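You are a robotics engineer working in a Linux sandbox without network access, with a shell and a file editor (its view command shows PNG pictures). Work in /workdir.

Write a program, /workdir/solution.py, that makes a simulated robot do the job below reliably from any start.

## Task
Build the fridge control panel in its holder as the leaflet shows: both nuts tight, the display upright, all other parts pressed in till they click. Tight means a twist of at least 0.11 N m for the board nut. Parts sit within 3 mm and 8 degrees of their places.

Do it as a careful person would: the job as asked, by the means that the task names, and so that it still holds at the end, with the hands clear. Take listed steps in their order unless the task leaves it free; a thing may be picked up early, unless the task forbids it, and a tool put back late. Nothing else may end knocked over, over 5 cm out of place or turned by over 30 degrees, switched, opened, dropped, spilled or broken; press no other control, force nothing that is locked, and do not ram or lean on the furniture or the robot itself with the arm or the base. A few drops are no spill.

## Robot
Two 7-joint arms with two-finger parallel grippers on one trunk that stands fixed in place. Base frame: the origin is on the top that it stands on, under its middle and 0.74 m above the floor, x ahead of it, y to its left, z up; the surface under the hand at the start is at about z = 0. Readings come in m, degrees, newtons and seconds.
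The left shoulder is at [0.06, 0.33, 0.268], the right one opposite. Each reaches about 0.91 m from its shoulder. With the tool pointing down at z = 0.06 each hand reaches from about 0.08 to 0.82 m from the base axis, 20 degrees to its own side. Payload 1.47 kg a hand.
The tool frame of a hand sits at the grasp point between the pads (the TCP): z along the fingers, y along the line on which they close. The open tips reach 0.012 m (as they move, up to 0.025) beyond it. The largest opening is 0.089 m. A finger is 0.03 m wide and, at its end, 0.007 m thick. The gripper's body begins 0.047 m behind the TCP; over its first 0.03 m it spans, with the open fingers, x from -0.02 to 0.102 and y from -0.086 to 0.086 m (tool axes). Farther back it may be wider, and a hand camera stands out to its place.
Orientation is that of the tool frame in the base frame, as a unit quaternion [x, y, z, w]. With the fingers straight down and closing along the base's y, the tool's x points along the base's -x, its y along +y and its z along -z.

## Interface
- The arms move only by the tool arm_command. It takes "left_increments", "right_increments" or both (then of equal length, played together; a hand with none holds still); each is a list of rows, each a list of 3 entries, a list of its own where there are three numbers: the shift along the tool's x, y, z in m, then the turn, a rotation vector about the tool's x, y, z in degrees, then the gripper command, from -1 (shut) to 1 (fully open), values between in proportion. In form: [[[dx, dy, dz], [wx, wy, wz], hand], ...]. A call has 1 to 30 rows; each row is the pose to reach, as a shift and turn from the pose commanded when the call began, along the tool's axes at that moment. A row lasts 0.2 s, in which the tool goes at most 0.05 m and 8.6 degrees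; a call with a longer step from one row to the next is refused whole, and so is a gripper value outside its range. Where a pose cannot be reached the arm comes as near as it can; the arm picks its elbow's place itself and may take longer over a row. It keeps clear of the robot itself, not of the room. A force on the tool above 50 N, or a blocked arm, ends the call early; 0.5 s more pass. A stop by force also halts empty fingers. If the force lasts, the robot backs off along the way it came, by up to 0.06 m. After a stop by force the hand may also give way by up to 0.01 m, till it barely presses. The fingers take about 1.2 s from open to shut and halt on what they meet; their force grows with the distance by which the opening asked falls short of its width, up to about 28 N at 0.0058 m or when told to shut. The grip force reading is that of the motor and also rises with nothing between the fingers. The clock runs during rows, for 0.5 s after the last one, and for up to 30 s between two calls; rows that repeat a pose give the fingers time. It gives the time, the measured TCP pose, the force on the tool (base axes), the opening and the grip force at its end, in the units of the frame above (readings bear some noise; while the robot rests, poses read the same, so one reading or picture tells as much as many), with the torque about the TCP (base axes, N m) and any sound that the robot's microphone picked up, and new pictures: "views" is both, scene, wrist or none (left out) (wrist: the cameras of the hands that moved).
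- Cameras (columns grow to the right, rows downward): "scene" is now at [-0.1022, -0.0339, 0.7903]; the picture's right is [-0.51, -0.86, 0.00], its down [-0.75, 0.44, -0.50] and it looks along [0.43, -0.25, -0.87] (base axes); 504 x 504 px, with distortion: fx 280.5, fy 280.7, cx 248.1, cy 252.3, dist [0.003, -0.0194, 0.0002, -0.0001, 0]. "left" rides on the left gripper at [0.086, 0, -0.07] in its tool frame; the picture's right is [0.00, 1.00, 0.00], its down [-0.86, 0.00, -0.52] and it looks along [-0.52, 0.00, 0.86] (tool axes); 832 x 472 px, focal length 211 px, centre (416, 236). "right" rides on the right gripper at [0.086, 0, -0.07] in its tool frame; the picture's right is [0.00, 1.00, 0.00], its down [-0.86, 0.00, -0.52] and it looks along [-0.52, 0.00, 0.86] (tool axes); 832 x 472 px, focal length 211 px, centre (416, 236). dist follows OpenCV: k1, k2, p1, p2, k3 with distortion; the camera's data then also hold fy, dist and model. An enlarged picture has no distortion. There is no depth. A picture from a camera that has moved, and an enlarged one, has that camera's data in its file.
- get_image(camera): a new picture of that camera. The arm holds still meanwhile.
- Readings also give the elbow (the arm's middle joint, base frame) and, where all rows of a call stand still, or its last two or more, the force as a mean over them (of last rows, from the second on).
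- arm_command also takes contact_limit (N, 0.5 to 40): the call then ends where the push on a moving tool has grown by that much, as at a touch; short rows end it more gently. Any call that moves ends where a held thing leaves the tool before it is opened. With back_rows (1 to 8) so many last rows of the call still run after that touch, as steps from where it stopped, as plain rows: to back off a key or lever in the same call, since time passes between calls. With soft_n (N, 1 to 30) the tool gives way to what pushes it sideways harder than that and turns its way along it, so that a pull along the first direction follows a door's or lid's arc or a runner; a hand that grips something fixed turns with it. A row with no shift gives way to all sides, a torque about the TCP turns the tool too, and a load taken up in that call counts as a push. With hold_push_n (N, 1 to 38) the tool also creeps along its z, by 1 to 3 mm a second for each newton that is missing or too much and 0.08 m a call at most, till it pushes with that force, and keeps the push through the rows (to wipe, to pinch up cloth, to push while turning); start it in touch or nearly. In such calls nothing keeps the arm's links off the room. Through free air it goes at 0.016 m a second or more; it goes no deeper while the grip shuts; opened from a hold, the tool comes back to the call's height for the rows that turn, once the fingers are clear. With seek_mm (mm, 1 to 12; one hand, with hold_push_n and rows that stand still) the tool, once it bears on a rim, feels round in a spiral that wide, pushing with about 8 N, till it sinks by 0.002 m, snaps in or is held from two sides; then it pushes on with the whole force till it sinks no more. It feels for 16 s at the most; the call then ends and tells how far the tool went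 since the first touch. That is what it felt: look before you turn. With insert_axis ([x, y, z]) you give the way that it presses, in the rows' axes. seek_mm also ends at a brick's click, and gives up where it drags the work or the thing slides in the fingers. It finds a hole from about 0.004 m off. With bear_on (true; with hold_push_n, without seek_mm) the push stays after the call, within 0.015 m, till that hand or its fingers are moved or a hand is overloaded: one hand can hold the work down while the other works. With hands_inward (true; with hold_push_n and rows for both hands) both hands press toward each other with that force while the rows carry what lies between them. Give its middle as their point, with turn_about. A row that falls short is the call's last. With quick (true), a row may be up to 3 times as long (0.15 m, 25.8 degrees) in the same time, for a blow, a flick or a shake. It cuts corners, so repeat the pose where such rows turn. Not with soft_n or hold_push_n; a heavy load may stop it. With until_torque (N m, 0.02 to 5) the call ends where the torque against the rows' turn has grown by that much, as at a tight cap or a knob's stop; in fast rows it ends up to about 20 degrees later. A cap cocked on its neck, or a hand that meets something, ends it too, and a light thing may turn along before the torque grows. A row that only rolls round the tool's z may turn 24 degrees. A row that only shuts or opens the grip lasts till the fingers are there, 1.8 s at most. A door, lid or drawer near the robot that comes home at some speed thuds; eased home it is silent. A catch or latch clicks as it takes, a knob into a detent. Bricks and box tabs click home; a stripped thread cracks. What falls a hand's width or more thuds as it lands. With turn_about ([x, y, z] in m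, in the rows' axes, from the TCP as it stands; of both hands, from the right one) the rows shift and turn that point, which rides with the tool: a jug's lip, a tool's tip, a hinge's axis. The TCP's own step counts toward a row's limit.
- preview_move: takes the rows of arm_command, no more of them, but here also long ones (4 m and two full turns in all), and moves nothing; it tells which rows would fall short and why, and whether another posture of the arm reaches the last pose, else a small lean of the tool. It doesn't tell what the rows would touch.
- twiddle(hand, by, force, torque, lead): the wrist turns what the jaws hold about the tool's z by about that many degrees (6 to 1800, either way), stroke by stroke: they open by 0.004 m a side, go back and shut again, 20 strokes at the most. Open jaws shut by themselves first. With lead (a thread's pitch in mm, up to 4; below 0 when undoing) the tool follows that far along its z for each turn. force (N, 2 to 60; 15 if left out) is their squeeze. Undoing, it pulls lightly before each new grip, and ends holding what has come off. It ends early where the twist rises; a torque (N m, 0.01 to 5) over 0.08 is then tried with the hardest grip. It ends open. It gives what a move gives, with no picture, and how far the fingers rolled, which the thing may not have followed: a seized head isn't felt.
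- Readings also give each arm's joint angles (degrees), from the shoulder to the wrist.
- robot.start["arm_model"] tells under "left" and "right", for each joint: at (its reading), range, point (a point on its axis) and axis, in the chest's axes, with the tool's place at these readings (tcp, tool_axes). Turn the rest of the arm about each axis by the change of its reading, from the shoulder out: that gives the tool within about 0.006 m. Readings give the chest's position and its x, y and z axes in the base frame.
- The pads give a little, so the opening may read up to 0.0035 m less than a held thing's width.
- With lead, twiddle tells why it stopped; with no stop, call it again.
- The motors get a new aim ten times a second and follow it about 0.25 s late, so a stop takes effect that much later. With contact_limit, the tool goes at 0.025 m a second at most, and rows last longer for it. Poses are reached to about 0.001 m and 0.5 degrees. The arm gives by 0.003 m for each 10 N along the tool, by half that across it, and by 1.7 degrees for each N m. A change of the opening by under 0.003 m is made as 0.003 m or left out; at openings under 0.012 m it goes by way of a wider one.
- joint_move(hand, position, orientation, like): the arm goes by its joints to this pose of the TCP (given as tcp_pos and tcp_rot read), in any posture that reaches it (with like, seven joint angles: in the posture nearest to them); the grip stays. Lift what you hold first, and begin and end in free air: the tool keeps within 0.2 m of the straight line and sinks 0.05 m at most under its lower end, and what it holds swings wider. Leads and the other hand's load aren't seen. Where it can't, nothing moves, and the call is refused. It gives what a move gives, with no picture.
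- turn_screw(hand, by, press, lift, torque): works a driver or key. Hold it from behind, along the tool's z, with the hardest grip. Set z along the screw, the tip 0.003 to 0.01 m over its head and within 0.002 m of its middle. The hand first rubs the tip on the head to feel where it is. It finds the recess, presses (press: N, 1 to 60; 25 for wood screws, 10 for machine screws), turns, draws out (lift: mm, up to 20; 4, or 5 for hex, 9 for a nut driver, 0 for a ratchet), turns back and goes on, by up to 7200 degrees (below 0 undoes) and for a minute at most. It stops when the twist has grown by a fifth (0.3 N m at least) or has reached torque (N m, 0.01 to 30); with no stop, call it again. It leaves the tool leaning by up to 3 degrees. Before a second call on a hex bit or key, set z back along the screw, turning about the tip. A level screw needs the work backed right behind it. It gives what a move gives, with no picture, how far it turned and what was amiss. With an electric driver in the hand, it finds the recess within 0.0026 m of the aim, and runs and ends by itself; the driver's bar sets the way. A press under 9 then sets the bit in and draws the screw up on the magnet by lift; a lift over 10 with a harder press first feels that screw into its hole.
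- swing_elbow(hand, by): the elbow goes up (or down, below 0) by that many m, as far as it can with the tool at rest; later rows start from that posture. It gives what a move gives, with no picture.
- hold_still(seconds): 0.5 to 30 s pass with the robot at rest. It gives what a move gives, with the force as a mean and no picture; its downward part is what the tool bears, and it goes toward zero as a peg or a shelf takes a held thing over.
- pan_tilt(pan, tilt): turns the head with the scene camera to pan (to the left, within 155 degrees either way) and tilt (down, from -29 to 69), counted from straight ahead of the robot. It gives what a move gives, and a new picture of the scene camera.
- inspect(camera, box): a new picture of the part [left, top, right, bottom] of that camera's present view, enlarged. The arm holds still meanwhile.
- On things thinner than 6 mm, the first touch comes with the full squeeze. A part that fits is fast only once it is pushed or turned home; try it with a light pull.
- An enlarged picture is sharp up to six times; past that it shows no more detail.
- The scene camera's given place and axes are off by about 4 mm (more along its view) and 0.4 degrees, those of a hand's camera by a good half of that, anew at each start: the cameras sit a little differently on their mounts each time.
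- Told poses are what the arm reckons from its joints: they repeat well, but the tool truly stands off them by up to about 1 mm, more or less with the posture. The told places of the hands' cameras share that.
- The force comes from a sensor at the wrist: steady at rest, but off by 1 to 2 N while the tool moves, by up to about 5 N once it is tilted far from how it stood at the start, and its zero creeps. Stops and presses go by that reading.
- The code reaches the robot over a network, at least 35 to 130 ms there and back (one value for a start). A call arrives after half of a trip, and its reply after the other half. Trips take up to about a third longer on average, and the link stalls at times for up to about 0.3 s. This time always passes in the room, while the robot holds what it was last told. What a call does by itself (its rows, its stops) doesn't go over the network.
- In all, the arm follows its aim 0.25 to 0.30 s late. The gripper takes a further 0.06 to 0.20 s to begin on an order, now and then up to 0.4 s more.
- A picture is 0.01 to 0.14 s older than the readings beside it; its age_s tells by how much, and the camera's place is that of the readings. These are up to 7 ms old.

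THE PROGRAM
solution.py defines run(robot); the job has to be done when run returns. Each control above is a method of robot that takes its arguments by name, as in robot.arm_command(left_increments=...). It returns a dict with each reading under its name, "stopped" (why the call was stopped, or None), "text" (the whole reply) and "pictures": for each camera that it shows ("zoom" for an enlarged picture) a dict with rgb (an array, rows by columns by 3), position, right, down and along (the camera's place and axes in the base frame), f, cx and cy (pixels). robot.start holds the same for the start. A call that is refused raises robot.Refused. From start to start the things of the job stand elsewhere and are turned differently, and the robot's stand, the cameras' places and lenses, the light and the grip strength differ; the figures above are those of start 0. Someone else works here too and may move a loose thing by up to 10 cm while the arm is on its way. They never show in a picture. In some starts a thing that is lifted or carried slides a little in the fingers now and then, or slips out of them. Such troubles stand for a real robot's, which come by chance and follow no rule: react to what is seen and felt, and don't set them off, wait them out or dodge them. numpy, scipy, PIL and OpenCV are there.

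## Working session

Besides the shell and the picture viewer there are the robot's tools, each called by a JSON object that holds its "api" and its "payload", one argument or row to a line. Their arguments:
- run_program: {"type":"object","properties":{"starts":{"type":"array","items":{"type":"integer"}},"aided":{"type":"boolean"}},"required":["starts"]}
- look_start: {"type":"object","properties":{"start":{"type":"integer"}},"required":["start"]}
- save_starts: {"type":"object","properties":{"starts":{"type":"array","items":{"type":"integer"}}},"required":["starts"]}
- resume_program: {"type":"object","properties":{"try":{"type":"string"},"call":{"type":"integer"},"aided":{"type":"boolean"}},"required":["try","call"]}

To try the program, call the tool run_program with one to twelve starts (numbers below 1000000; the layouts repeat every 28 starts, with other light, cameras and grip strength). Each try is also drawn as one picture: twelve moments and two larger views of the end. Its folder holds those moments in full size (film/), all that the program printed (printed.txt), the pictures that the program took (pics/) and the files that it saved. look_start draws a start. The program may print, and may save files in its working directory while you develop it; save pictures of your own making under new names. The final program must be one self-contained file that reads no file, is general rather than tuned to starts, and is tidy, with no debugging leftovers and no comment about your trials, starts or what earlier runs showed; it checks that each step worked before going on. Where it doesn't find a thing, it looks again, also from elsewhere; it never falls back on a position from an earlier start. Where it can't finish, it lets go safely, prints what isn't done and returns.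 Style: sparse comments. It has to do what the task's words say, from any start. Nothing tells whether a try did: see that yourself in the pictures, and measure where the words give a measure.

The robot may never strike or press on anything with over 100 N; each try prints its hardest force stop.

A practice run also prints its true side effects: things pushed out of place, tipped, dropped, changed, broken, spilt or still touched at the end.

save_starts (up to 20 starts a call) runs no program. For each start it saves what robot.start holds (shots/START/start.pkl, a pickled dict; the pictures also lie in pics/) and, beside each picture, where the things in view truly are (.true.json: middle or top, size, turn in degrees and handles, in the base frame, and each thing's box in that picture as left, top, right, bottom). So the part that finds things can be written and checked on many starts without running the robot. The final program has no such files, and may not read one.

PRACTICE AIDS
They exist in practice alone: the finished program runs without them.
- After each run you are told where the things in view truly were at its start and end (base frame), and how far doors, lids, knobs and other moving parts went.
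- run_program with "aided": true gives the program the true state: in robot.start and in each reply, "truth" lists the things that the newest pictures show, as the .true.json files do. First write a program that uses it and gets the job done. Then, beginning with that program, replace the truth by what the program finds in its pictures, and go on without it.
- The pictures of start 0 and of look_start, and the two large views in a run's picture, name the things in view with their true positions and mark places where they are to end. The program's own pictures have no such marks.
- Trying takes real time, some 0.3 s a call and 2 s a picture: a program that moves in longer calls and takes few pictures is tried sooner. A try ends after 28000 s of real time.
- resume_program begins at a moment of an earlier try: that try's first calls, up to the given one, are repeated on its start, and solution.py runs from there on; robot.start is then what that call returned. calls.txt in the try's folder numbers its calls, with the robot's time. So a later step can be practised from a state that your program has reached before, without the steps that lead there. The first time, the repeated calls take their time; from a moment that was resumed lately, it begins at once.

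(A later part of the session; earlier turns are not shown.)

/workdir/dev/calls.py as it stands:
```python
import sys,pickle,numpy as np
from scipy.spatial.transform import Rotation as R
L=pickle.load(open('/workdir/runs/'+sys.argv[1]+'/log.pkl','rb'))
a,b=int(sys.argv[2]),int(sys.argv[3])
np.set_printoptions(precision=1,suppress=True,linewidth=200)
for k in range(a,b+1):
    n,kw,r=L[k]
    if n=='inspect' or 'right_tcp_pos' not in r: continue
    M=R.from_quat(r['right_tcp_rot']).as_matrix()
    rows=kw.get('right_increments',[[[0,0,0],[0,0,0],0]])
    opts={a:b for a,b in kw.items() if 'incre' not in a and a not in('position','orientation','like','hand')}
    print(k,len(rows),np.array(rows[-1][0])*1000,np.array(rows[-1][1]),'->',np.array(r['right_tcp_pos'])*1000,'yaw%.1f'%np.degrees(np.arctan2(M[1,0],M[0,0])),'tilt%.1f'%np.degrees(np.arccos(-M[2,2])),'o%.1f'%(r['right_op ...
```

```bash
cd /workdir && cat src/50_handling.py && cat src/15_find.py
```

```text
# ---------------------------------------------------------------- taking things and putting them down

TIPPING = (0, 58, 0)  # heading, lean and shift


def grasp(thing, grip, stance):
    """The tool's pose in the frame of a thing; if it leans, the edge of each pad slopes across the thing."""
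    width, along, tip = np.array([grip.width, grip.along, grip.tip]) * MM
    heading, lean = np.radians([stance[0] + grip.heading, stance[1]])
    R, side = tool_down(heading) @ turn(EY * lean), -np.sign(lean)
    slope = np.tan(abs(lean))
    low = max(min(tip, 3 * MM), tip - min(8 * MM, 0.02 * slope), MM - thing.pose.p[2])
    behind = side * max((tip - low) / slope, 3.3 * MM) if lean else (stance[2] - 0.9 * bool(stance[2])) * MM
    corner = (along + behind * np.cos(heading), behind * np.sin(heading), low)
    return Pose(corner - R @ ((0.9 + 15.8 * side) * abs(side) * MM, 0, tip_depth(width)), R)


def alike(a, b):
    """Whether two tool poses put the fingers in the same places."""
    return np.linalg.norm(a.p - b.p) < 0.012 and abs(a.R[:, 1] @ b.R[:, 1]) > 0.95 and a.R[:, 2] @ b.R[:, 2] > 0.98


def swerve(thing):
    """The sideways shift that takes a rising thing past the bulge of the right arm's foot."""
    foot, half = FEET[1, :3], np.array(thing.kind.size) * MM / 2
    away = (thing.pose(np.clip(thing.pose.inv()(foot), -half, half)) - foot) * [1, 1, 0]
    return unit(away) * max(0.08 - np.linalg.norm(away), 0)


@dataclass
class Way:
    """How to take a thing: the postures above it and its target, and the grasp after a turn that keeps its look."""
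    first: np.ndarray
    last: np.ndarray
    label: Pose
    grasp: Pose


class Handler(Bench):
    def __init__(self, robot):
        super().__init__(robot)
        self.held = self.hold = self.origin = None
        self.hold_score = 0.0
        self.failed = []  # tool poses at which a grasp has failed

    @property
    def panel(self):
        return [thing for thing in self.things if thing.fitted]

    def ceiling(self, skip=None):
        """A height that clears all things on the bench."""
        blocks = self.blocks([skip or self.held])
        return max((block.pose.p[2] + np.abs(block.pose.R[2]) @ block.half for block in blocks), default=0) + 0.012

    def rest_of(self, thing):
        """A list with the fuse's rest, if the thing lies in that or has just been taken from it."""
        source, rest = self.origin if thing is self.held else thing.pose, self.fuse_rest
        inside = thing is self.fuse and rest.pose and np.linalg.norm(source.p - rest.pose(FUSE_IN_REST.p)) < 0.007
        return [rest] if inside else []

    def grip_space(self, thing, foot):
        """The free space of the hand round a thing whose foot is at the given height."""
        skip = [thing] + self.rest_of(thing) + (self.panel if foot > 0.015 else [])
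        return self.space(self.active, skip, thing.opening)

    def over(self, thing, tools, foot, near):
        """Postures above tool poses that put the thing's foot at a given height, their cost and the poses' indices."""
        roll = 0.5 if thing.kind is NUT and foot > 0.02 else 0.0
        return self.grip_space(thing, foot).approaches(tools, max(self.ceiling(thing) - foot, 0.025), near, roll)

    def cramped(self, thing, tools):
        """How little room the open fingers have at tool poses."""
        fingers = hand_balls(thing.opening)[BODY:]
        balls = np.array([np.c_[tool(fingers[:, :3]), fingers[:, 3]] for tool in tools])
        gaps = block_gaps(balls, self.blocks([thing] + self.rest_of(thing)))
        gaps = np.minimum(gaps, np.maximum(self.clutter.gap(balls) - balls[..., 3], balls[..., 2] - 0.016))
        return np.clip(1 - gaps.min(1) / 0.008, 0, 1.5) ** 2

    def has_failed(self, tool):
        return any(alike(tool, failed) for failed in self.failed)

    def ways(self, thing, stances, targets):
        """Ways in which the active arm can take a thing and bring it to a target, else to a stage; the best first."""
        arm, kind = self.active, thing.kind
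        grasps = [grasp(thing, thing.grip, stance) for stance in stances]
        labels = [Pose(R=turn(EZ * yaw)) for yaw in np.linspace(0, 2 * np.pi, kind.turns or 24, endpoint=False)]
        picks = [thing.pinched @ label @ each for each in grasps for label in labels]
        first, cost, i = self.over(thing, picks, thing.pose.p[2], arm.joints)
        if len(first) and targets is None:
            targets = self.handy_stages(thing)
        if not len(first) or not targets:
            return []
        last, end_cost, j = self.over(thing, [target @ each for each in grasps for target in targets], targets[0].p[2],
                                      first[cost.argmin()])
        space = self.space(arm)
        cost = cost + self.cramped(thing, picks)[i] + 0.2 * space.distance(first, arm.joints)
        cost[np.array([self.has_failed(pick) for pick in picks])[i]] = np.inf
        cost = cost[:, None] + end_cost + 0.8 * space.distance(first[:, None], last)
        cost[(i // len(labels))[:, None] != j // len(targets)] = np.inf
        return [Way(first[a], last[cost[a].argmin()], labels[i[a] % len(labels)], grasps[i[a] // len(labels)])
                for a in np.argsort(cost.min(1, initial=np.inf)) if np.isfinite(cost[a]).any()]

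    def stages(self, thing):
        """Poses in which a thing may be put down for a new grip."""
        yaws = 12 if thing.kind.tipping else 6
        return [Pose.flat(*spot[:2], 2 * MM * (thing is self.fuse), yaw)
                for spot in self.free_spots(thing, 12) for yaw in np.arange(yaws) * 2 * np.pi / yaws]

    def handy_stages(self, thing):
        """The stages from which the right hand can go on with ease; a long thing goes back to where it was."""
        if thing.kind.long or thing is self.held and self.rest_of(thing):
            return [self.origin]
        stages, staged = self.stages(thing), replace(thing, pose=Pose())
        _, staged.grip, stances, _ = next(option for option in self.options(staged) if option[3])
        tools = [stage @ grasp(staged, staged.grip, stance) for stage in stages for stance in stances]
        space = self.space(self.right, [thing], staged.opening)
        space.other = FEET[:1]
        _, cost, index = space.approaches(tools, self.ceiling(thing), self.right.joints)
        handy = [i for i in index[cost < cost.min(initial=9) + 0.7] if not self.has_failed(tools[i])]
        return [stages[i] for i in sorted({i // len(stances) for i in handy})[:24]]

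    def lose(self, thing, why='is not where it was seen'):
        if thing.strayed and not thing.kind.long:
            self.ghosts.append((thing.kind.screen(2), thing.pose))
        self.last_seen[thing], thing.pose = thing.pose, None
        raise Trouble(f'the {thing.kind.name} {why}')

    def sight(self, thing):
        """Measures a loose thing from above."""
        kind, before = thing.kind, thing.pose
        view = self.close_view(self.active, before(kind.corners(0.02)), [thing, self.fuse_rest])
        guesses = [before] + ([Pose.flat(*before.p[:2], 0, before.yaw)] if kind.propped else lies(kind, before)[1:])
        _, pose, fit = best_fit([view], [(kind, guess) for guess in guesses], 5 * MM)
        if fit.score < 0.52 or kind.long and fit.share(MARK) < 0.15:
            self.lose(thing)
        turned = wrap(pose.yaw - before.yaw, 2 * np.pi / max(kind.turns, 1))
        thing.pose = Pose(pose.p, turn(EZ * (before.yaw + turned - pose.yaw)) @ pose.R)
        if np.linalg.norm(pose.p - before.p) > 0.012 or abs(turned) > 0.3:
            raise Trouble(f'the {kind.name} has moved')

    def holding(self):
        return self.held is not None and -4.5 * MM < self.active.opening - self.held.width < 3 * MM

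    def check_hold(self):
        self.held.pose = self.active.tool @ self.hold
        if not self.holding():
            raise Trouble(f'the {self.held.kind.name} is not in the fingers')

    def take(self, thing, way):
        """Picks up the thing that the hand is above."""
        arm, kind = self.active, thing.kind
        self.sight(thing)
        goal = thing.pinched @ way.label @ way.grasp
        if self.grip_space(thing, thing.pose.p[2]).hand_clearance(goal.p[None], goal.R[None]) < -MM:
            raise Trouble(f'the {kind.name} needs another grip')
        self.failed.append(goal)
        back, on_panel = retreat(goal.p, goal.R), thing.pose.p[2] > 0.015
        arm.settle(goal.shifted(back * 0.018))
        unloaded = arm.force[2]
        arm.sink(0.018, 0.003, 5)
        if back[:2].any():
            arm.move(goal, MM, contact_limit=5)
        miss = arm.tool.p - goal.p
        if miss[2] > (2.5 if on_panel else 1.5) * MM or np.linalg.norm(miss) > 6 * MM:
            raise Trouble(f'the fingers do not get round the {kind.name}')
        arm.set_grip(0)
        self.held, self.hold_score, self.origin = thing, 0.0, thing.pinched @ way.label
        self.hold = goal.shifted(miss - goal.R[:, 1] * (miss @ goal.R[:, 1])).inv() @ self.origin
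        if not self.holding():
            self.release()
            self.lose(thing)
        self.failed.pop()
        if not (kind.long or kind.tipping or thing.grip.heading):
            view = arm.look(self.origin(kind.corners(0.015)))
            pose, fit = fit_between_pads(view, kind, view.tool @ self.hold, 2.5 * MM, 0.1 * MM)
            if fit.score > 0.5:
                self.hold = view.tool.inv() @ pose
        lift = max(self.ceiling() - thing.pose.p[2], 0.025)
        for height in [4 * MM] * int(on_panel) + [lift]:
            arm.move(goal.shifted((back + swerve(thing) / lift) * height), 0.01)
            if on_panel and unloaded - arm.force[2] > 1.2 + kind.long:
                arm.sink(height, 0.002, 5)
                self.release()
                raise Stuck(f'the {kind.name} holds on to the panel')
        self.check_hold()

    def bring(self, targets, near):
        """Carries the held thing to above one of the targets, and returns that one."""
        arm, thing = self.active, self.held
        if not targets:
            raise Trouble(f'there is no room for the {thing.kind.name}')
        tools = [target @ self.hold.inv() for target in targets]
        postures, cost, index = self.over(thing, tools, targets[0].p[2], near)
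        half = np.array(thing.kind.size[:2]) * MM / 2 + 3 * MM
        load = Block.between((*-half, 0), (*half, max(thing.kind.height, 0.02)), self.hold).balls(0.01)
        space = self.space(arm, [thing], load=load, air=0.004)
        order = np.argsort(cost + space.distance(postures, near))
        return targets[index[order[self.travel(arm, space, postures[order], self.check_hold)]]]

    def release(self, opening=None):
        self.active.set_grip(opening or self.held.opening)
        self.held = None

    def rise(self):
        arm = self.active
        lowest = self.held.pose.p[2] if self.held else arm.tool.p[2] - 0.032
        if lowest < self.ceiling() - 2 * MM:
            arm.shift(retreat(arm.tool.p, arm.tool.R) * (self.ceiling() - lowest), 0.01)

    def set_down(self, target):
        arm, thing = self.active, self.held
        with contextlib.suppress(Trouble):
            arm.settle((target @ self.hold.inv()).shifted(EZ * 0.01))
        arm.sink(0.026, 0.0015, 3)
        self.check_hold()
        self.release()
        self.rise()

    def put_down(self, near):
        thing = self.held
        target = self.bring(self.handy_stages(thing), near)
        self.set_down(target)
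        thing.pose = target.shifted(-EZ * target.p[2] * (target is not self.origin))

    def options(self, thing):
        """Arms, grips and stances for a thing, the handiest first, and whether each serves without a new grip."""
        kind = thing.kind
        options = [(self.right, kind.tipping, [TIPPING], True)] if kind.tipping and thing.pose.p[2] < 0.015 else []
        hands = (self.right, 13), (self.right, 6), (self.left, 13)
        for (arm, spare), rank, grip in itertools.product(hands, range(len(STANCES)), kind.grips):
            if rank < len(grip.stances):
                stances = [(heading, *stance) for heading in (0, 180) for stance in grip.stances[rank]]
                plain = arm is self.right and rank == 0 and not kind.tipping
                direct = kind.long or not grip.heading and (stances[0][1] != 0 if kind is FUSE else plain)
                options.append((arm, replace(grip, spare=spare), stances, direct))
        return sorted(options, key=lambda option: kind is FUSE and not option[3])

    def approach(self, thing, targets, before=None):
        """Takes a hand to above a thing; returns the way to take it, and whether that suits the targets."""
        for arm, thing.grip, stances, direct in self.options(thing):
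            self.use(arm)
            ways = self.ways(thing, stances, targets if direct else None)
            if ways:
                with contextlib.suppress(NoWay):
                    if before:
                        before(ways[0])
                    arm.set_grip(thing.opening)
                    return ways[self.travel(arm, self.space(arm, air=0.005), [way.first for way in ways])], direct
        self.failed.clear()
        self.lose(thing, 'is out of reach')

    def fetch(self, thing, targets, before=None):
        """Takes a thing in a grip that suits its targets, if need be by way of a free spot, and brings it above one."""
        for _ in range(2):
            way, direct = self.approach(thing, targets, before)
            self.take(thing, way)
            try:
                if direct:
                    return self.bring(targets, way.last)
                self.put_down(way.last)
            except NoWay:
                self.failed.append(self.origin @ way.grasp)
                raise
        raise Trouble(f'the {thing.kind.name} is hard to get at')

    def tip_over(self, thing):
        """Gives a fallen thing a quarter turn: from upside down onto its side, or from there upright."""
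        forms, turned = FORMS[thing.kind.name], quarter_turns(thing.kind, 1)
        target = self.fetch(thing, [(stage @ turned).shifted(EZ * 0.012) for stage in self.stages(thing)])
        self.set_down(target)
        stand = target @ turned.inv()
        thing.kind = forms[forms.index(thing.kind) - 1]
        thing.pose = Pose.flat(*stand.p[:2], 0, stand.yaw + np.pi / 2 * (thing.kind is forms[0]))

    def stand_up(self, thing, upside_down, examined):
        """Sets a thing upright on the bench; upside_down tells that it may be so, though it does not look it."""
        if upside_down and thing.kind.name in FORMS:
            thing.kind = FORMS[thing.kind.name][2]
        for _ in range(5):
            if not examined and not self.examine(thing, thing.pose):
                self.lose(thing)
            if thing.kind.tipping:
                self.tip_over(thing)
            elif thing.pose.p[2] > 0.015 and thing is not self.fuse:
                way, _ = self.approach(thing, None)
                self.take(thing, way)
                self.put_down(way.last)
            else:
                return
            examined = False
        raise Trouble(f'the {thing.kind.name} does not stay upright')

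    def recover(self):
        """Leaves the hand empty and above the things."""
        arm, thing = self.active, self.held
        if thing:
            thing.pose = arm.tool @ self.hold
        if self.holding():
            self.rise()
            self.put_down(arm.joints)
            return
        if thing:
            self.last_seen[thing], thing.pose = thing.pose, None
            self.release()
        self.rise()


# ---------------------------------------------------------------- finding things on the bench

def ground(xs, ys, z):
    return np.stack([*np.meshgrid(xs, ys, indexing='ij'), np.full((len(xs), len(ys)), z)], -1)


def bench_tint(view, wall):
    points = ground(np.arange(0.1, 0.5, 0.005), np.arange(wall + 0.03, wall + 0.65, 0.005), 0)
    return grey_tint(view.sample(view.project(points))[view.shows(points)])


def find_wall(view):
    """The y of the foot of the wall on the right: a long straight step from light to dark."""
    ys = np.arange(-0.3, -0.95, -0.002)
    points = ground(np.arange(0, 0.56, 0.01), ys, 0)
    light, seen = np.log(view.sample(view.project(points)).mean(2) + 8), view.shows(points)
    seen = seen[:, :-5] & seen[:, 5:]
    votes = (np.clip((light[:, :-5] - light[:, 5:]) / 0.2, 0, 1) * seen).sum(0)
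    long = np.flatnonzero(votes > np.maximum(0.8 * seen.sum(0), 24))
    return ys[long[0]] - 0.012 if len(long) else None


def find_leaflet(views, holder):
    """The foot of the leaflet, which stands behind the holder."""
    search = [(0.021, 0.003), (0.045, 0.003), (0.14, 0.02)]
    fits = [fit_pose(views, LEAFLET, Pose.flat(holder.p[0] + x, holder.p[1] + y, 0, -np.pi / 2),
                     spread=(0.05, 0.1, 0.2), search=search, reach=(3 * MM, 2 * MM))
            for x in (0.18, 0.22, 0.26) for y in (-0.085, 0, 0.085)]
    pose, fit = max(fits, key=lambda found: found[1].score)
    return pose if fit.score > 0.3 else None


def plan(views, xs, ys, z, measure, frame=Pose()):
    """A measure of the colours on a level plane of a frame, as a mean over the views that see each spot."""
    points = frame(ground(xs, ys, z))
    total, weights = np.zeros((2, len(xs), len(ys)), np.float32)
    for view in views:
        weight = cv2.resize(view.shows(points[::3, ::3]).astype(np.float32), (len(ys), len(xs)))
        weight /= ((points - view.camera.p) ** 2).sum(-1) ** 2
        total += weight * measure(view.sample(view.project(points)), xs[1] - xs[0])
        weights += weight
    return total / (weights + 1e-6)


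def stencil(kind, yaw, cell):
    """Positive on a thing's footprint, negative round it."""
    half = np.array(kind.size[:2]) / 2
    span = int((np.hypot(*half) + 14) * MM / cell)
    local = ground(*[np.arange(-span, span + 1) * cell / MM] * 2, 0) @ turn(EZ * yaw)
    beyond = (np.abs(local[..., :2]) - half).max(-1) if kind.turns else np.linalg.norm(local, axis=-1) - half[0]
    core = (beyond < 0) & (beyond > -(kind.rim or 99))
    ring = ((beyond > 5) & (beyond < 12)) | ((kind.rim > 0) & (beyond < -kind.rim - 6))
    return (core / core.sum() - ring / ring.sum()).astype(np.float32)


def candidates(views, kind, low, high, level):
    """Poses at which the views show a patch of the thing's colour and size, with their strength."""
    cell = (3 if kind.long else 2) * MM
    xs, ys = np.arange(low[0], high[0], cell), np.arange(low[1], high[1], cell)
    fused = plan(views, xs, ys, level + 0.012 * kind.propped + kind.height * (0.8 if kind.long else 0.5), kind.likeness)
    yaws = np.radians(np.arange(0, 180 / max(kind.turns / 2, 1), 2 if kind.long else 15) if kind.turns else [0])
    scores = np.array([cv2.filter2D(fused, -1, stencil(kind, yaw, cell), borderType=cv2.BORDER_CONSTANT)
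                       for yaw in yaws])
    best = scores.max(0)
    for _ in range(5):
        i, j = np.unravel_index(best.argmax(), best.shape)
        if best[i, j] < 0.12:
            return
        yield Pose.flat(xs[i], ys[j], level, yaws[scores[:, i, j].argmax()]), best[i, j]
        best[np.hypot(*np.meshgrid(xs - xs[i], ys - ys[j], indexing='ij')) < 0.3 * sum(kind.size[:2]) * MM + 0.008] = 0


def propped(views, kind, pose):
    """Lifts and pitches a long thing till its colour matches in all views."""
    weights = stencil(kind, 0, 3 * MM)
    xs, used = (np.arange(len(weights)) - len(weights) // 2) * 3 * MM, weights.any(0)

    def posed(x):
        return pose @ Pose(x[:3] * 0.012, turn(EZ * x[3] * 0.07) @ turn(EY * x[4] * 0.07))

    def mismatch(x):
        return -(plan(views, xs, xs[used], kind.height, kind.likeness, posed(x)) * weights[:, used]).sum()

    simplex = np.vstack([np.zeros(5), np.eye(5)]) + [0, 0, 1, 0, 0]
    options = {'initial_simplex': simplex, 'xatol': 0.03}
    return posed(minimize(mismatch, simplex[0], method='Nelder-Mead', options=options).x)


def refine(views, kind, pose, slack):
    """Fits a thing that lies within slack of a pose."""
    if not kind.long:
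        search = [(slack, 0.7 * MM)] * 2 + [(min(40 * slack, 0.2) * bool(kind.turns), 0.04)]
        return fit_pose(views, kind.shape, pose, FLAT, (2 * slack, 2 * slack, 0.2 if kind.turns else 1e-6), search)
    free, spread = (FREE, (0.02, 0.02, 0.01, 0.15, 0.05, 0.05)) if kind.propped else (FLAT, (0.02, 0.02, 0.05))
    spans = {0: (2 * slack, MM), 1: (slack, MM), 5: (5 * slack, 0.006)}
    search = [spans.get(axis, (0, 1)) for axis in free]
    return fit_pose(views, kind.shape, pose, free, spread, search, Pose.flat(*pose.p, pose.yaw), reach=LONG_REACH)


def fit_between_pads(view, kind, pose, along, down):
    """Fits a small thing in the grip, which may be off by so much along the pads and in height."""
    search = [(1.5 * along, 0.5 * MM), (0, 1), (1.5 * down, 0.5 * MM), (0, 1)]
    return fit_pose([view], kind.shape, pose, LEVEL, (along, 0.5 * MM, down, 0.01 if kind.turns else 1e-6), search,
                    Pose.flat(*pose.p, pose.yaw))


def lies(kind, pose):
    """The ways in which a thing may lie on a patch."""
    yaws = {1: (0, np.pi), 4: (0, 0.4, 0.8, 1.2)}.get(kind.turns, [0])
    if kind.tipping and kind.turns:
        yaws = np.radians(np.arange(0, 360 / kind.turns, 30))
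    rolls = (0, 0.35, -0.35) if kind.propped else [0]
    return [pose @ Pose(R=turn(EZ * yaw) @ turn(EX * roll)) for yaw in yaws for roll in rolls]


def best_fit(views, guesses, slack):
    """The kind, pose and fit of the best guess, each being a kind and a pose; a near tie goes to the first."""
    fits = [(kind, *refine(views, kind, pose, slack)) for kind, pose in guesses]
    merits = np.array([fit.score + 0.3 * fit.share(MARK) for *_, fit in fits])
    merits += [0.04 * (kind is fits[0][0]) + 0.04 * (abs(wrap(pose.yaw - fits[0][1].yaw)) < 0.3)
               for kind, pose, _ in fits]
    return fits[merits.argmax()]


def vacant(views, kind, pose):
    """Whether a thing's middle lies outside all that is masked in the views."""
    middle = pose([EZ * kind.height / 2])
    return not any(shape.hides(frame.inv()(middle[0] + EZ * 2 * MM), frame.inv()(middle))[0]
                   for shape, frame in views[0].screens)


def find(views, forms, low, high, level=0.0):
    """The form and the pose of the best match for a thing in an area, and how good it is."""
    found, worth = None, 0.0
    for patch, strength in candidates(views, forms[0], low, high, level):
        if strength * 0.9 > worth:
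            if forms[0].propped:
                patch = propped(views, forms[0], patch)
            kind, pose, fit = best_fit(views, [(form, pose) for form in forms for pose in lies(form, patch)], 5 * MM)
            if fit.score > 0.4 and strength * fit.score > worth and vacant(views, kind, pose):
                found, worth = (kind, pose), strength * fit.score
    return found, worth


def find_near(views, forms, near, radius, bears):
    """The form and the pose of a small thing that two close views show near a pose, at whatever height."""
    patches = [(patch, strength) for level in np.arange(0, 0.06, 0.006)
               for patch, strength in candidates(views, forms[0], near.p - radius, near.p + radius, level)
               if bears(patch.p)]
    found, worth = None, 0.2
    for patch, strength in [(near, 0.3)] + sorted(patches, key=lambda each: -each[1])[:24]:
        if strength > worth:
            kind, pose, _ = best_fit(views, [(form, pose) for form in forms for pose in lies(form, patch)], 5 * MM)
            pose, fit = fit_pose(views, kind.shape, pose, LEVEL, (0.003, 0.003, 0.003, 0.05 if kind.turns else 1e-6))
            score = fit.score * min(fit.share(BAND) / 0.6, 1.25)
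            if score > 0.55 and strength * score > worth and vacant(views, kind, pose):
                found, worth = (kind, pose), strength * score
    return found


class Clutter:
    """How far each spot of the bench is from anything that does not look like bare bench."""
    CELL = 3 * MM

    def __init__(self, views, low, high):
        def odd(rgb, _cell):
            light = np.log(rgb.mean(2) + 10)
            return np.clip(np.maximum(hue_of(rgb)[1] / 0.04, np.abs(light - cv2.blur(light, (7, 7))) / 0.07) - 1, 0, 1)

        self.low = np.array(low)
        share = plan(views, np.arange(low[0], high[0], self.CELL), np.arange(low[1], high[1], self.CELL), 0.004, odd)
        taken = cv2.morphologyEx((share > 0.45).astype(np.uint8), cv2.MORPH_OPEN, np.ones((2, 2)))
        self.gaps = cv2.distanceTransform(1 - taken, cv2.DIST_L2, 5) * self.CELL

    def gap(self, points):
        cells = np.rint((points[..., :2] - self.low) / self.CELL).astype(int)
        cells = np.clip(cells, 0, np.subtract(self.gaps.shape, 1))
        return self.gaps[cells[..., 0], cells[..., 1]]

    def hides(self, _eye, points):
        return self.gap(points) == 0
```

```bash
cd /workdir && cat src/14_kinds.py && cat src/12_shapes.py && ls runs | tail -15 && cat runs/044_start343/printed.txt && python dev/inside.py 044
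```

```text
def hue_of(rgb):
    """Hue in degrees from red toward yellow, and saturation."""
    red, green, blue = np.moveaxis(rgb / (rgb.sum(-1, keepdims=True) + 15), -1, 0)
    across, along = (red + green) / 2 - blue, 0.866 * (red - green)
    return np.degrees(np.arctan2(across, along)), np.hypot(across, along)


def coloured(hue, width, strong, too_strong=9.0):
    def likeness(rgb, _cell):
        found, saturation = hue_of(rgb)
        match = np.exp(-(wrap(found - hue, 360) / width) ** 2 - (saturation / too_strong) ** 4)
        return match * np.clip(1.4 * saturation / strong - 0.4, 0, 1)
    return likeness


def black(rgb, cell):
    light = rgb.mean(2) + 5
    around = cv2.morphologyEx(light, cv2.MORPH_CLOSE, np.ones((int(0.02 / cell) * 2 + 1,) * 2))
    return np.clip(np.log(around / light) / 0.7 - 0.15, 0, 1) * np.clip(2 - hue_of(rgb)[1] / 0.09, 0, 1)


def cream(rgb, _cell):
    hue, saturation = hue_of(rgb)
    return np.clip(saturation * np.sin(np.radians(hue)) / 0.035, -1, 1.3) * np.exp(-(saturation / 0.08) ** 4)


def digits(rgb, cell):
    dark = black(rgb, cell)
    return np.minimum(dark + 2 * cv2.blur(dark, (9, 9)) * coloured(140, 30, 0.08)(rgb, cell), 1)


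def white(rgb, _cell):
    """Grey spots that are lighter than what is round them, and not part of a long strip."""
    light = rgb.mean(2) + 5
    strips = [cv2.line(np.zeros((23, 23), np.uint8), (11 - x, 11 - y), (11 + x, 11 + y), 1)
              for x, y in np.rint(circle(0, 0, 22, 24)[:12]).astype(int).tolist()]
    around = np.max([cv2.morphologyEx(light, cv2.MORPH_OPEN, kernel) for kernel in [np.ones((7, 7)), *strips]], 0)
    return np.clip(np.log(light / around) / 0.3, 0, 1) * np.clip(2 - hue_of(rgb)[1] / 0.04, 0, 1)


STANCES = (  # of the hand: lean in degrees and sideways shift in mm; the plainest first
    [(0, 0)], [(25, 0)], [(-20, 0)], [(0, 11), (0, -11)], [(45, 0), (-35, 0)], [(53, 0), (61, 0)])
UPRIGHT, STEEP = STANCES[:1], ([(0, 0)], [(10, 0), (-10, 0)])


@dataclass(frozen=True)
class Grip:
    """The width between the pads, their place along a thing and the height of their tips, in mm.

    heading: 0 across the thing, 90 from end to end. spare: by how much the fingers open wider.
    levels: the hand stays upright, and a thing that lies aslant turns level between the pads.
    stances: those in which the grip is firm.
    """
    width: float
    along: float
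    tip: float
    heading: float = 0
    spare: float = 13
    levels: bool = False
    stances: tuple = STANCES


@dataclass(eq=False)
class Kind:
    """A sort of thing; all lengths are in mm.

    turns: in how many ways it looks the same, 0 if round. rim: the wall of a hollow thing.
    propped: it may lie on something, aslant. boxes: their place along it and size, if one box is too coarse.
    tipping: the grip by which a thing that has fallen over is given a quarter turn.
    """
    name: str
    shape: Shape
    size: tuple
    likeness: object
    turns: int = 0
    grips: list = ()
    rim: float = 0.0
    propped: bool = False
    boxes: tuple = ()
    tipping: Grip = None

    @property
    def long(self):
        return self.size[0] > 100

    @property
    def height(self):
        return self.size[2] * MM

    def corners(self, more=0.0):
        length, width = np.array(self.size[:2]) * MM / 2 + more
        return np.array(list(itertools.product((-length, length), (-width, width), (0, self.height))))

    def screen(self, more):
        length, width, height = self.size
        return Shape().solid(rectangle(0, 0, length + 2 * more, width + 2 * more), -1, height + more / 2)


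def quarter_turns(kind, count):
    """How a thing stands on the bench after quarter turns, each of which takes its +x side down."""
    R = turn(EY * count * np.pi / 2)
    return Pose(EZ * (np.abs(R[2]) @ kind.size) * MM / 2, R) @ Pose(-EZ * kind.height / 2)


def fallen(kind, count):
    """A small thing that has gone over its long edge: by two quarter turns it is upside down, by three on its side."""
    across = Pose(R=turn(EZ * np.pi / 2))
    frame = quarter_turns(replace(kind, size=np.abs(across.R) @ kind.size), count) @ across
    length, width, height = np.abs(frame.R) @ kind.size
    shape = Shape(kind.shape.spacing).add(kind.shape, frame).done()
    grips = [Grip(width, 0, height / 2 - 3.5), Grip(length, 0, height / 2 - 3.5, 90)]
    if count == 2:
        turns, tipping = kind.turns and max(kind.turns, 2), Grip(width, 0, height - 5.5)
    else:
        turns, tipping = 1, Grip(width, 5.5 - length / 2, height / 2)
    return Kind(kind.name, shape, (length, width, height), kind.likeness, turns, grips, tipping=tipping)


HOLDER = Kind('holder', holder_shape(), (342, 78, 20), coloured(50, 20, 0.07, 0.2), 1, rim=8,
              boxes=((0, 342, 78, 20), (0, 310, 47, 26), (0, 380, 22, 5), (-138, 6, 6, 39), (138, 6, 6, 39)))
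BOARD_GRIPS = [  # by the display's socket, the relay's socket, the switches and their stems
    Grip(30.1, 4, 3), Grip(26.1, -62, 3, stances=STEEP),
    Grip(11.5, 65, 3, stances=UPRIGHT), Grip(11.5, 91, 3, stances=UPRIGHT), Grip(11.5, 78, 3, stances=STEEP),
    Grip(5, 65, 12, levels=True, stances=UPRIGHT), Grip(5, 91, 12, levels=True, stances=UPRIGHT),
    Grip(5, 52, 12, levels=True), Grip(5, 104, 12, levels=True)]
BOARD = Kind('board', board_shape(), (300, 42, 2), coloured(177, 22, 0.1), 1, BOARD_GRIPS,
             propped=True, boxes=((0, 300, 42, 2), (78, 64, 12, 26), (-98, 41, 14, 14), (-18, 114, 30, 7)))
COVER = Kind('cover', cover_shape(), (320, 56, 34), cream, 1, [Grip(56, along, 21) for along in (0, -70, 70)])
FUSE_REST = Kind('fuse rest', fuse_rest_shape(), (50, 30, 14), coloured(50, 20, 0.07, 0.18), 2,
                 boxes=((0, 50, 30, 3), (0, 32, 22, 14)))
FUSE = Kind('fuse', fuse_shape(), (32, 6.2, 6), white, 2, [Grip(6.2, 0, -0.5), Grip(32, 0, -0.5, 90)])
DISPLAY = Kind('display', display_shape(), (48, 24, 18), digits, 1, [Grip(24, 0, 8), Grip(48, 0, 8, 90)])
RELAY = Kind('relay', relay_shape(), (20, 20, 18), coloured(-104, 9, 0.2), 4, [Grip(20, 0, 8)])
BUZZER = Kind('buzzer', round_shape(16, 17, -BRIGHT, 0.35), (16, 16, 17), black, 0, [Grip(16, 0, 8)])
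NUT = Kind('nut', nut_shape(), (20, 20, 11), coloured(71, 9, 0.2), 0, [Grip(20, 0, 3)])
CAPS = [Kind(f'{name} cap', round_shape(15, 15.3, colour, 0), (15, 15, 16), likeness, 0, [Grip(15, 0, 8.5)])
        for name, colour, likeness in (('orange', ORANGE, coloured(52, 11, 0.25)),
                                       ('blue', BLUE, coloured(-117, 9, 0.2)),
                                       ('green', GREEN, coloured(150, 18, 0.16)))]
FORMS = {kind.name: (kind, fallen(kind, 3), fallen(kind, 2)) for kind in (DISPLAY, RELAY, BUZZER, NUT, *CAPS)}
PROPPED_COVER = replace(COVER, propped=True)
PLATE, NUT_PAIR, LEAFLET = plate_shape(), nut_pair_shape(), leaflet_shape()
STUD = Shape(1.0).prism(circle(0, 0, 5.1, 24), 0, 10.3, -GREEN, foot=False, bevel=0.2).done()
STEM = Shape(1.0).patch(circle(0, 0, 5, 24), 0, BRIGHT).done()
HALF_TURN = Pose(R=turn(EZ * np.pi))


# ---------------------------------------------------------------- the things of the job
# Lengths are in mm; x runs along the panel, and z is 0 at a thing's foot.

STUDS, KEYS = (-138, 138), (52, 78, 104)
MARK = 1  # tag of the edges that tell one end of a thing from the other
BAND = 2  # tag of the edges that tell the fuse from a pale strip


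def arrow(tip, base, y):
    return np.array([[tip, y], [base, y - 3.9], [base, y + 3.9]])


def finger_shape(opening):
    """Both fingers in the tool frame."""
    finger = Shape(1.0).prism(rectangle(0, 1.025, 31.55, 2.05), 0.87, 39.2, -BRIGHT, bevel=0.2)
    finger.prism(rectangle(0, 4.43, 30.9, 4.76), 2.8, 40.9, -BRIGHT)
    finger.prism(rectangle(0, 10.35, 14.5, 7.05), 11.7, 34, -BRIGHT)
    tips = Pose((0.87 * MM, 0, tip_depth(opening)), turn(EX * np.pi))
    shape = Shape(1.0)
    for side in (0, np.pi):
        shape.add(finger, tips @ Pose(R=turn(EZ * side)) @ Pose((0, opening / 2, 0)))
    return shape.done()


def hand_screen(opening):
    """What the hand hides from its own camera, in the tool frame."""
    gap, tip = opening / 2 / MM, tip_depth(opening) / MM
    links = Shape().solid(np.array([[8, -75], [52, -75], [gap + 20, tip - 32], [gap, tip - 32]]), -13, 13)
    half = Shape().solid(rectangle(0, gap + 3.5, 34, 8.4), tip - 42, tip + 0.3)
    half.solid(rectangle(0, gap + 10, 18, 10), tip - 42, tip - 10).add(links, Pose(R=np.c_[EY, EZ, EX]))
    return Shape().solid(rectangle(0, 0, 80, 110), -150, -50).add(half).add(half, Pose(R=turn(EZ * np.pi)))


def plate_shape():
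    shape = Shape(2.5).patch(arrow(-149.6, -134.9, -17.1), 23.3, RED, MARK).solid(rectangle(0, 0, 326, 62), 0, 18)
    for side, stud in zip((-1, 1), STUDS):
        shape.patch(rectangle(0, side * 11, 250, 5.6), 25.6).patch(circle(stud, 0, 17.9, 24), 25.9)
        shape.prism(circle(stud, 0, 5.1, 12), 26, 38, foot=False)
    return shape.done()


def holder_shape():
    frame = Shape(2.5).socket(rectangle(0, 0, 328.1, 63.8), rectangle(0, 0, 341.4, 76.9), 0, 19.2)
    return frame.add(plate_shape()).done()


def board_shape():
    shape = Shape().prism(rectangle(0, 0, 300, 42), 0, 2, GREEN).patch(arrow(-149, -134.4, -16.2), 2, RED, MARK)
    for x in (-67, -57, -35.5, -28.5, -4, 28):
        shape.patch(rectangle(x, 0, 2.7, 8.4), 2, RED)
    for x in STUDS:
        shape.patch(circle(x, 0, 6.9, 12), 2, -GREEN)
    shape.socket(rectangle(-62, 0, 21.3, 21.3), rectangle(-62, 0, 26.1, 26.1), 2, 7.3, MARK)
    shape.socket(circle(-32, 0, 17.2, 24), circle(-32, 0, 23.4, 24), 2, 7.3, MARK)
    shape.socket(rectangle(12, 0, 49.3, 25.3), rectangle(12, 0, 54.1, 30.1), 2, 7.3)
    for x in KEYS:
        shape.prism(rectangle(x, 0, 11.5, 11.5), 2, 7, -GREEN).solid(circle(x, 0, 5, 8), 7, 26)
    for x in (-112.7, -83.3):
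        shape.prism(rectangle(x, 0, 11, 13.6), 2, 13.3, -GREEN)
    return shape.done()


def fuse_shape():
    tube = Shape(1.0).prism(circle(0, 0, 6.5, 24), -16, 16)
    shape = Shape(1.0).add(tube, Pose((0, 0, 3 * MM), turn(EY * np.pi / 2)))
    for side in (-1, 1):
        shape.line((side * 9.7, -2, 5.7), (side * 9.7, 2, 5.7), -side * EX, tag=BAND)
    shape.done()
    shape.colour[np.abs(shape.points[:, 0]) < 9.5 * MM] = BRIGHT
    return shape


def fuse_rest_shape():
    shape = Shape(1.5).prism(rectangle(0, 0, 50, 30), 0, 2.7, RED)
    for x, y in itertools.product((-12, 12), (-7.4, 7.4)):
        shape.prism(rectangle(x, y, 8, 7), 2.7, 13.8, foot=False, creases=True)
    return shape.done()


def display_shape():
    shape = Shape(1.5).prism(rectangle(0, 0, 48, 24), 0, 18, -BRIGHT, creases=True, bevel=0.45)
    return shape.patch(rectangle(0, -9.6, 42.6, 2.5), 18, BRIGHT, MARK).done()


def cover_shape():
    shape = Shape(2.5).prism(rectangle(0, 0, 320, 56), 0, 33.8, creases=True)
    shape.patch(rectangle(12, 0, 48.5, 25.5), 33.8, -BRIGHT)
    for x in KEYS:
        shape.patch(circle(x, 0, 17.1, 24), 33.8, -BRIGHT, MARK)
    return shape.done()


def nut_shape():
    shape = Shape(1.0).prism(circle(0, 0, 20.1), 0, 11, YELLOW, bevel=0.45)
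    return shape.patch(circle(0, 0, 4.9, 12), 11, -BRIGHT).done()


def nut_pair_shape():
    shape = Shape(1.0)
    for stud in STUDS:
        shape.add(nut_shape(), Pose((stud * MM, 0, 28.5 * MM)))
    return shape.done()


def round_shape(diameter, height, colour, bevel):
    return Shape(1.0).prism(circle(0, 0, diameter), 0, height, colour, bevel=bevel).done()


def relay_shape():
    return Shape(1.0).prism(rectangle(0, 0, 20, 20), 0, 18, BLUE, creases=True, bevel=0.35).done()


LEAFLET_LEAN = Pose(R=turn(EX * np.radians(62)))


def leaflet_shape():
    """The ruled sheet, which leans back from its foot."""
    sheet = Shape(8.0).patch(rectangle(0, 148.5, 420, 297), 0)
    for x in (-202, -121.5, -40.5, 40.5, 121.5, 202):
        sheet.line((x, 8, 0), (x, 272, 0), EX)
    for y in (8, 140, 272):
        sheet.line((-202, y, 0), (202, y, 0), EY)
    return Shape(8.0).add(sheet, LEAFLET_LEAN).done()
043_start329
043_start330
043_start331
044_start332
044_start333
044_start334
044_start335
044_start336
044_start337
044_start338
044_start339
044_start340
044_start341
044_start342
044_start343
Trying again: the right arm was stopped on its way.
Trying again: the buzzer does not click.
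Trying again: the buzzer is not where it was seen.
Trying again: the buzzer is not where it was seen.
Trying again: the buzzer is out of reach.
Trying again: the buzzer is not where it was seen.
Trying again: the buzzer is nowhere to be seen.
Trying again: the buzzer is not where it was seen.
Trying again: the buzzer is not where it was seen.
Trying again: the fingers do not get round the buzzer.
Trying again: the buzzer is not where it was seen.
Trying again: the buzzer is nowhere to be seen.
Trying again: the buzzer is out of reach.
Trying again: the buzzer is not where it was seen.
Stopped, because the buzzer could not be fitted. Not fitted: buzzer, relay, display, cover, orange cap, blue cap, green cap.
```

View /tmp/s.png

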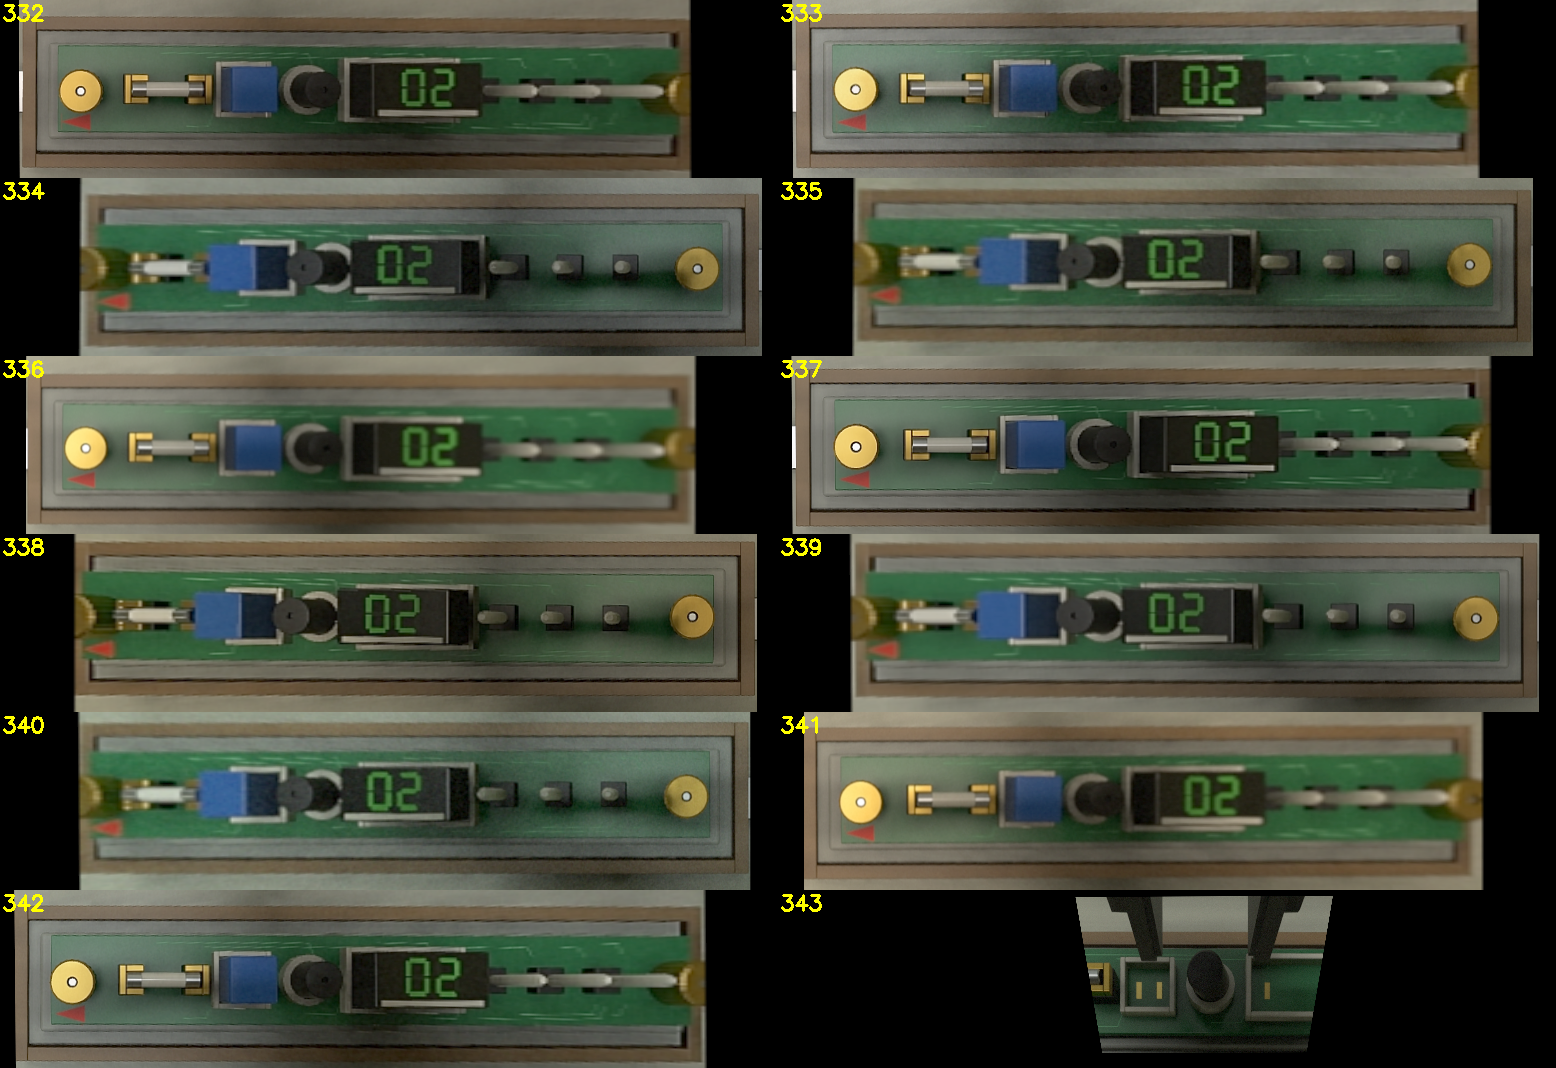

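```bash
cd /workdir && ls runs/044_start343 && ls runs/044_start343/pics | sed -n 1,400p | tr '\n' ' ' | head -c 3500; echo; python dev/calls.py 044_start343 570 660 | cut -c1-170
```

```text
calls.txt
film
film.png
pics
printed.txt
solution.py
000_left.json 000_left.png 000_right.json 000_right.png 000_scene.json 000_scene.png 002_zoom.json 002_zoom.png 004_zoom.json 004_zoom.png 007_zoom.json 007_zoom.png 009_zoom.json 009_zoom.png 011_zoom.json 011_zoom.png 014_zoom.json 014_zoom.png 021_zoom.json 021_zoom.png 028_zoom.json 028_zoom.png 031_zoom.json 031_zoom.png 039_zoom.json 039_zoom.png 048_zoom.json 048_zoom.png 058_zoom.json 058_zoom.png 076_zoom.json 076_zoom.png 079_zoom.json 079_zoom.png 092_zoom.json 092_zoom.png 1001_zoom.json 1001_zoom.png 1005_zoom.json 1005_zoom.png 1006_zoom.json 1006_zoom.png 1009_zoom.json 1009_zoom.png 1011_zoom.json 1011_zoom.png 1013_zoom.json 1013_zoom.png 1019_zoom.json 1019_zoom.png 1031_zoom.json 1031_zoom.png 1033_zoom.json 1033_zoom.png 1035_zoom.json 1035_zoom.png 1037_zoom.json 1037_zoom.png 1044_zoom.json 1044_zoom.png 1047_zoom.json 1047_zoom.png 1052_zoom.json 1052_zoom.png 1055_zoom.json 1055_zoom.png 1059_zoom.json 1059_zoom.png 1061_zoom.json 1061_zoom.png 1063_zoom.json 1063_zoom.png 1065_zoom.json 1065_zoom.png 1068_zoom.json 1068_zoom.png 1070_zoom.json 1070_zoom.png 1072_zoom.json 1072_zoom.png 1076_zoom.json 1076_zoom.png 107_zoom.json 107_zoom.png 1080_zoom.json 1080_zoom.png 1085_zoom.json 1085_zoom.png 1089_zoom.json 1089_zoom.png 1091_zoom.json 1091_zoom.png 1093_zoom.json 1093_zoom.png 1097_zoom.json 1097_zoom.png 1100_zoom.json 1100_zoom.png 1105_zoom.json 1105_zoom.png 1108_zoom.json 1108_zoom.png 110_zoom.json 110_zoom.png 1111_zoom.json 1111_zoom.png 1113_zoom.json 1113_zoom.png 1115_zoom.json 1115_zoom.png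 1117_zoom.json 1117_zoom.png 1126_zoom.json 1126_zoom.png 1128_zoom.json 1128_zoom.png 1131_zoom.json 1131_zoom.png 1134_zoom.json 1134_zoom.png 1139_zoom.json 1139_zoom.png 1142_zoom.json 1142_zoom.png 1145_zoom.json 1145_zoom.png 1147_zoom.json 1147_zoom.png 1151_zoom.json 1151_zoom.png 115_zoom.json 115_zoom.png 120_zoom.json 120_zoom.png 124_zoom.json 124_zoom.png 295_zoom.json 295_zoom.png 306_zoom.json 306_zoom.png 311_zoom.json 311_zoom.png 321_zoom.json 321_zoom.png 326_zoom.json 326_zoom.png 336_zoom.json 336_zoom.png 342_zoom.json 342_zoom.png 349_zoom.json 349_zoom.png 362_zoom.json 362_zoom.png 373_zoom.json 373_zoom.png 528_zoom.json 528_zoom.png 533_zoom.json 533_zoom.png 538_zoom.json 538_zoom.png 541_zoom.json 541_zoom.png 546_zoom.json 546_zoom.png 554_zoom.json 554_zoom.png 568_zoom.json 568_zoom.png 573_zoom.json 573_zoom.png 577_zoom.json 577_zoom.png 582_zoom.json 582_zoom.png 584_zoom.json 584_zoom.png 586_zoom.json 586_zoom.png 588_zoom.json 588_zoom.png 591_zoom.json 591_zoom.png 596_zoom.json 596_zoom.png 601_zoom.json 601_zoom.png 603_zoom.json 603_zoom.png 615_zoom.json 615_zoom.png 635_zoom.json 635_zoom.png 637_zoom.json 637_zoom.png 641_zoom.json 641_zoom.png 643_zoom.json 643_zoom.png 645_zoom.json 645_zoom.png 647_zoom.json 647_zoom.png 649_zoom.json 649_zoom.png 653_zoom.json 653_zoom.png 657_zoom.json 657_zoom.png 661_zoom.json 661_zoom.png 665_zoom.json 665_zoom.png 666_zoom.json 666_zoom.png 668_zoom.json 668_zoom.png 671_zoom.json 671_zoom.png 673_zoom.json 673_zoom.png 677_zoom.json 677_zoom.png 679_zoom.json 679_zoom.png 681_zoom.json 681_zoom.png 683_zoom.json 683_zoom.png 685_zoom.json 685_zoom.png 690_zoom.json 690_zoom.png 693_zoom.json 693_zoom.png 699_zoom.json 699_zoom.png 702_zoom.json 702_zoom.png 705_zoom.json 705_zoom.png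 707_zoom.json 707_zoom.png 709_zoom.json 709_zoom.png 711_zoom.json 711_zoom.png 714_zoom.json 714_zoom.png 717_zoom.json 717_zoom.png 719_Traceback (most recent call last):
  File "/workdir/dev/calls.py", line 3, in <module>
    L=pickle.load(open('/workdir/runs/'+sys.argv[1]+'/log.pkl','rb'))
                  ~~~~^^^^^^^^^^^^^^^^^^^^^^^^^^^^^^^^^^^^^^^^^^^^^^
FileNotFoundError: [Errno 2] No such file or directory: '/workdir/runs/044_start343/log.pkl'
```

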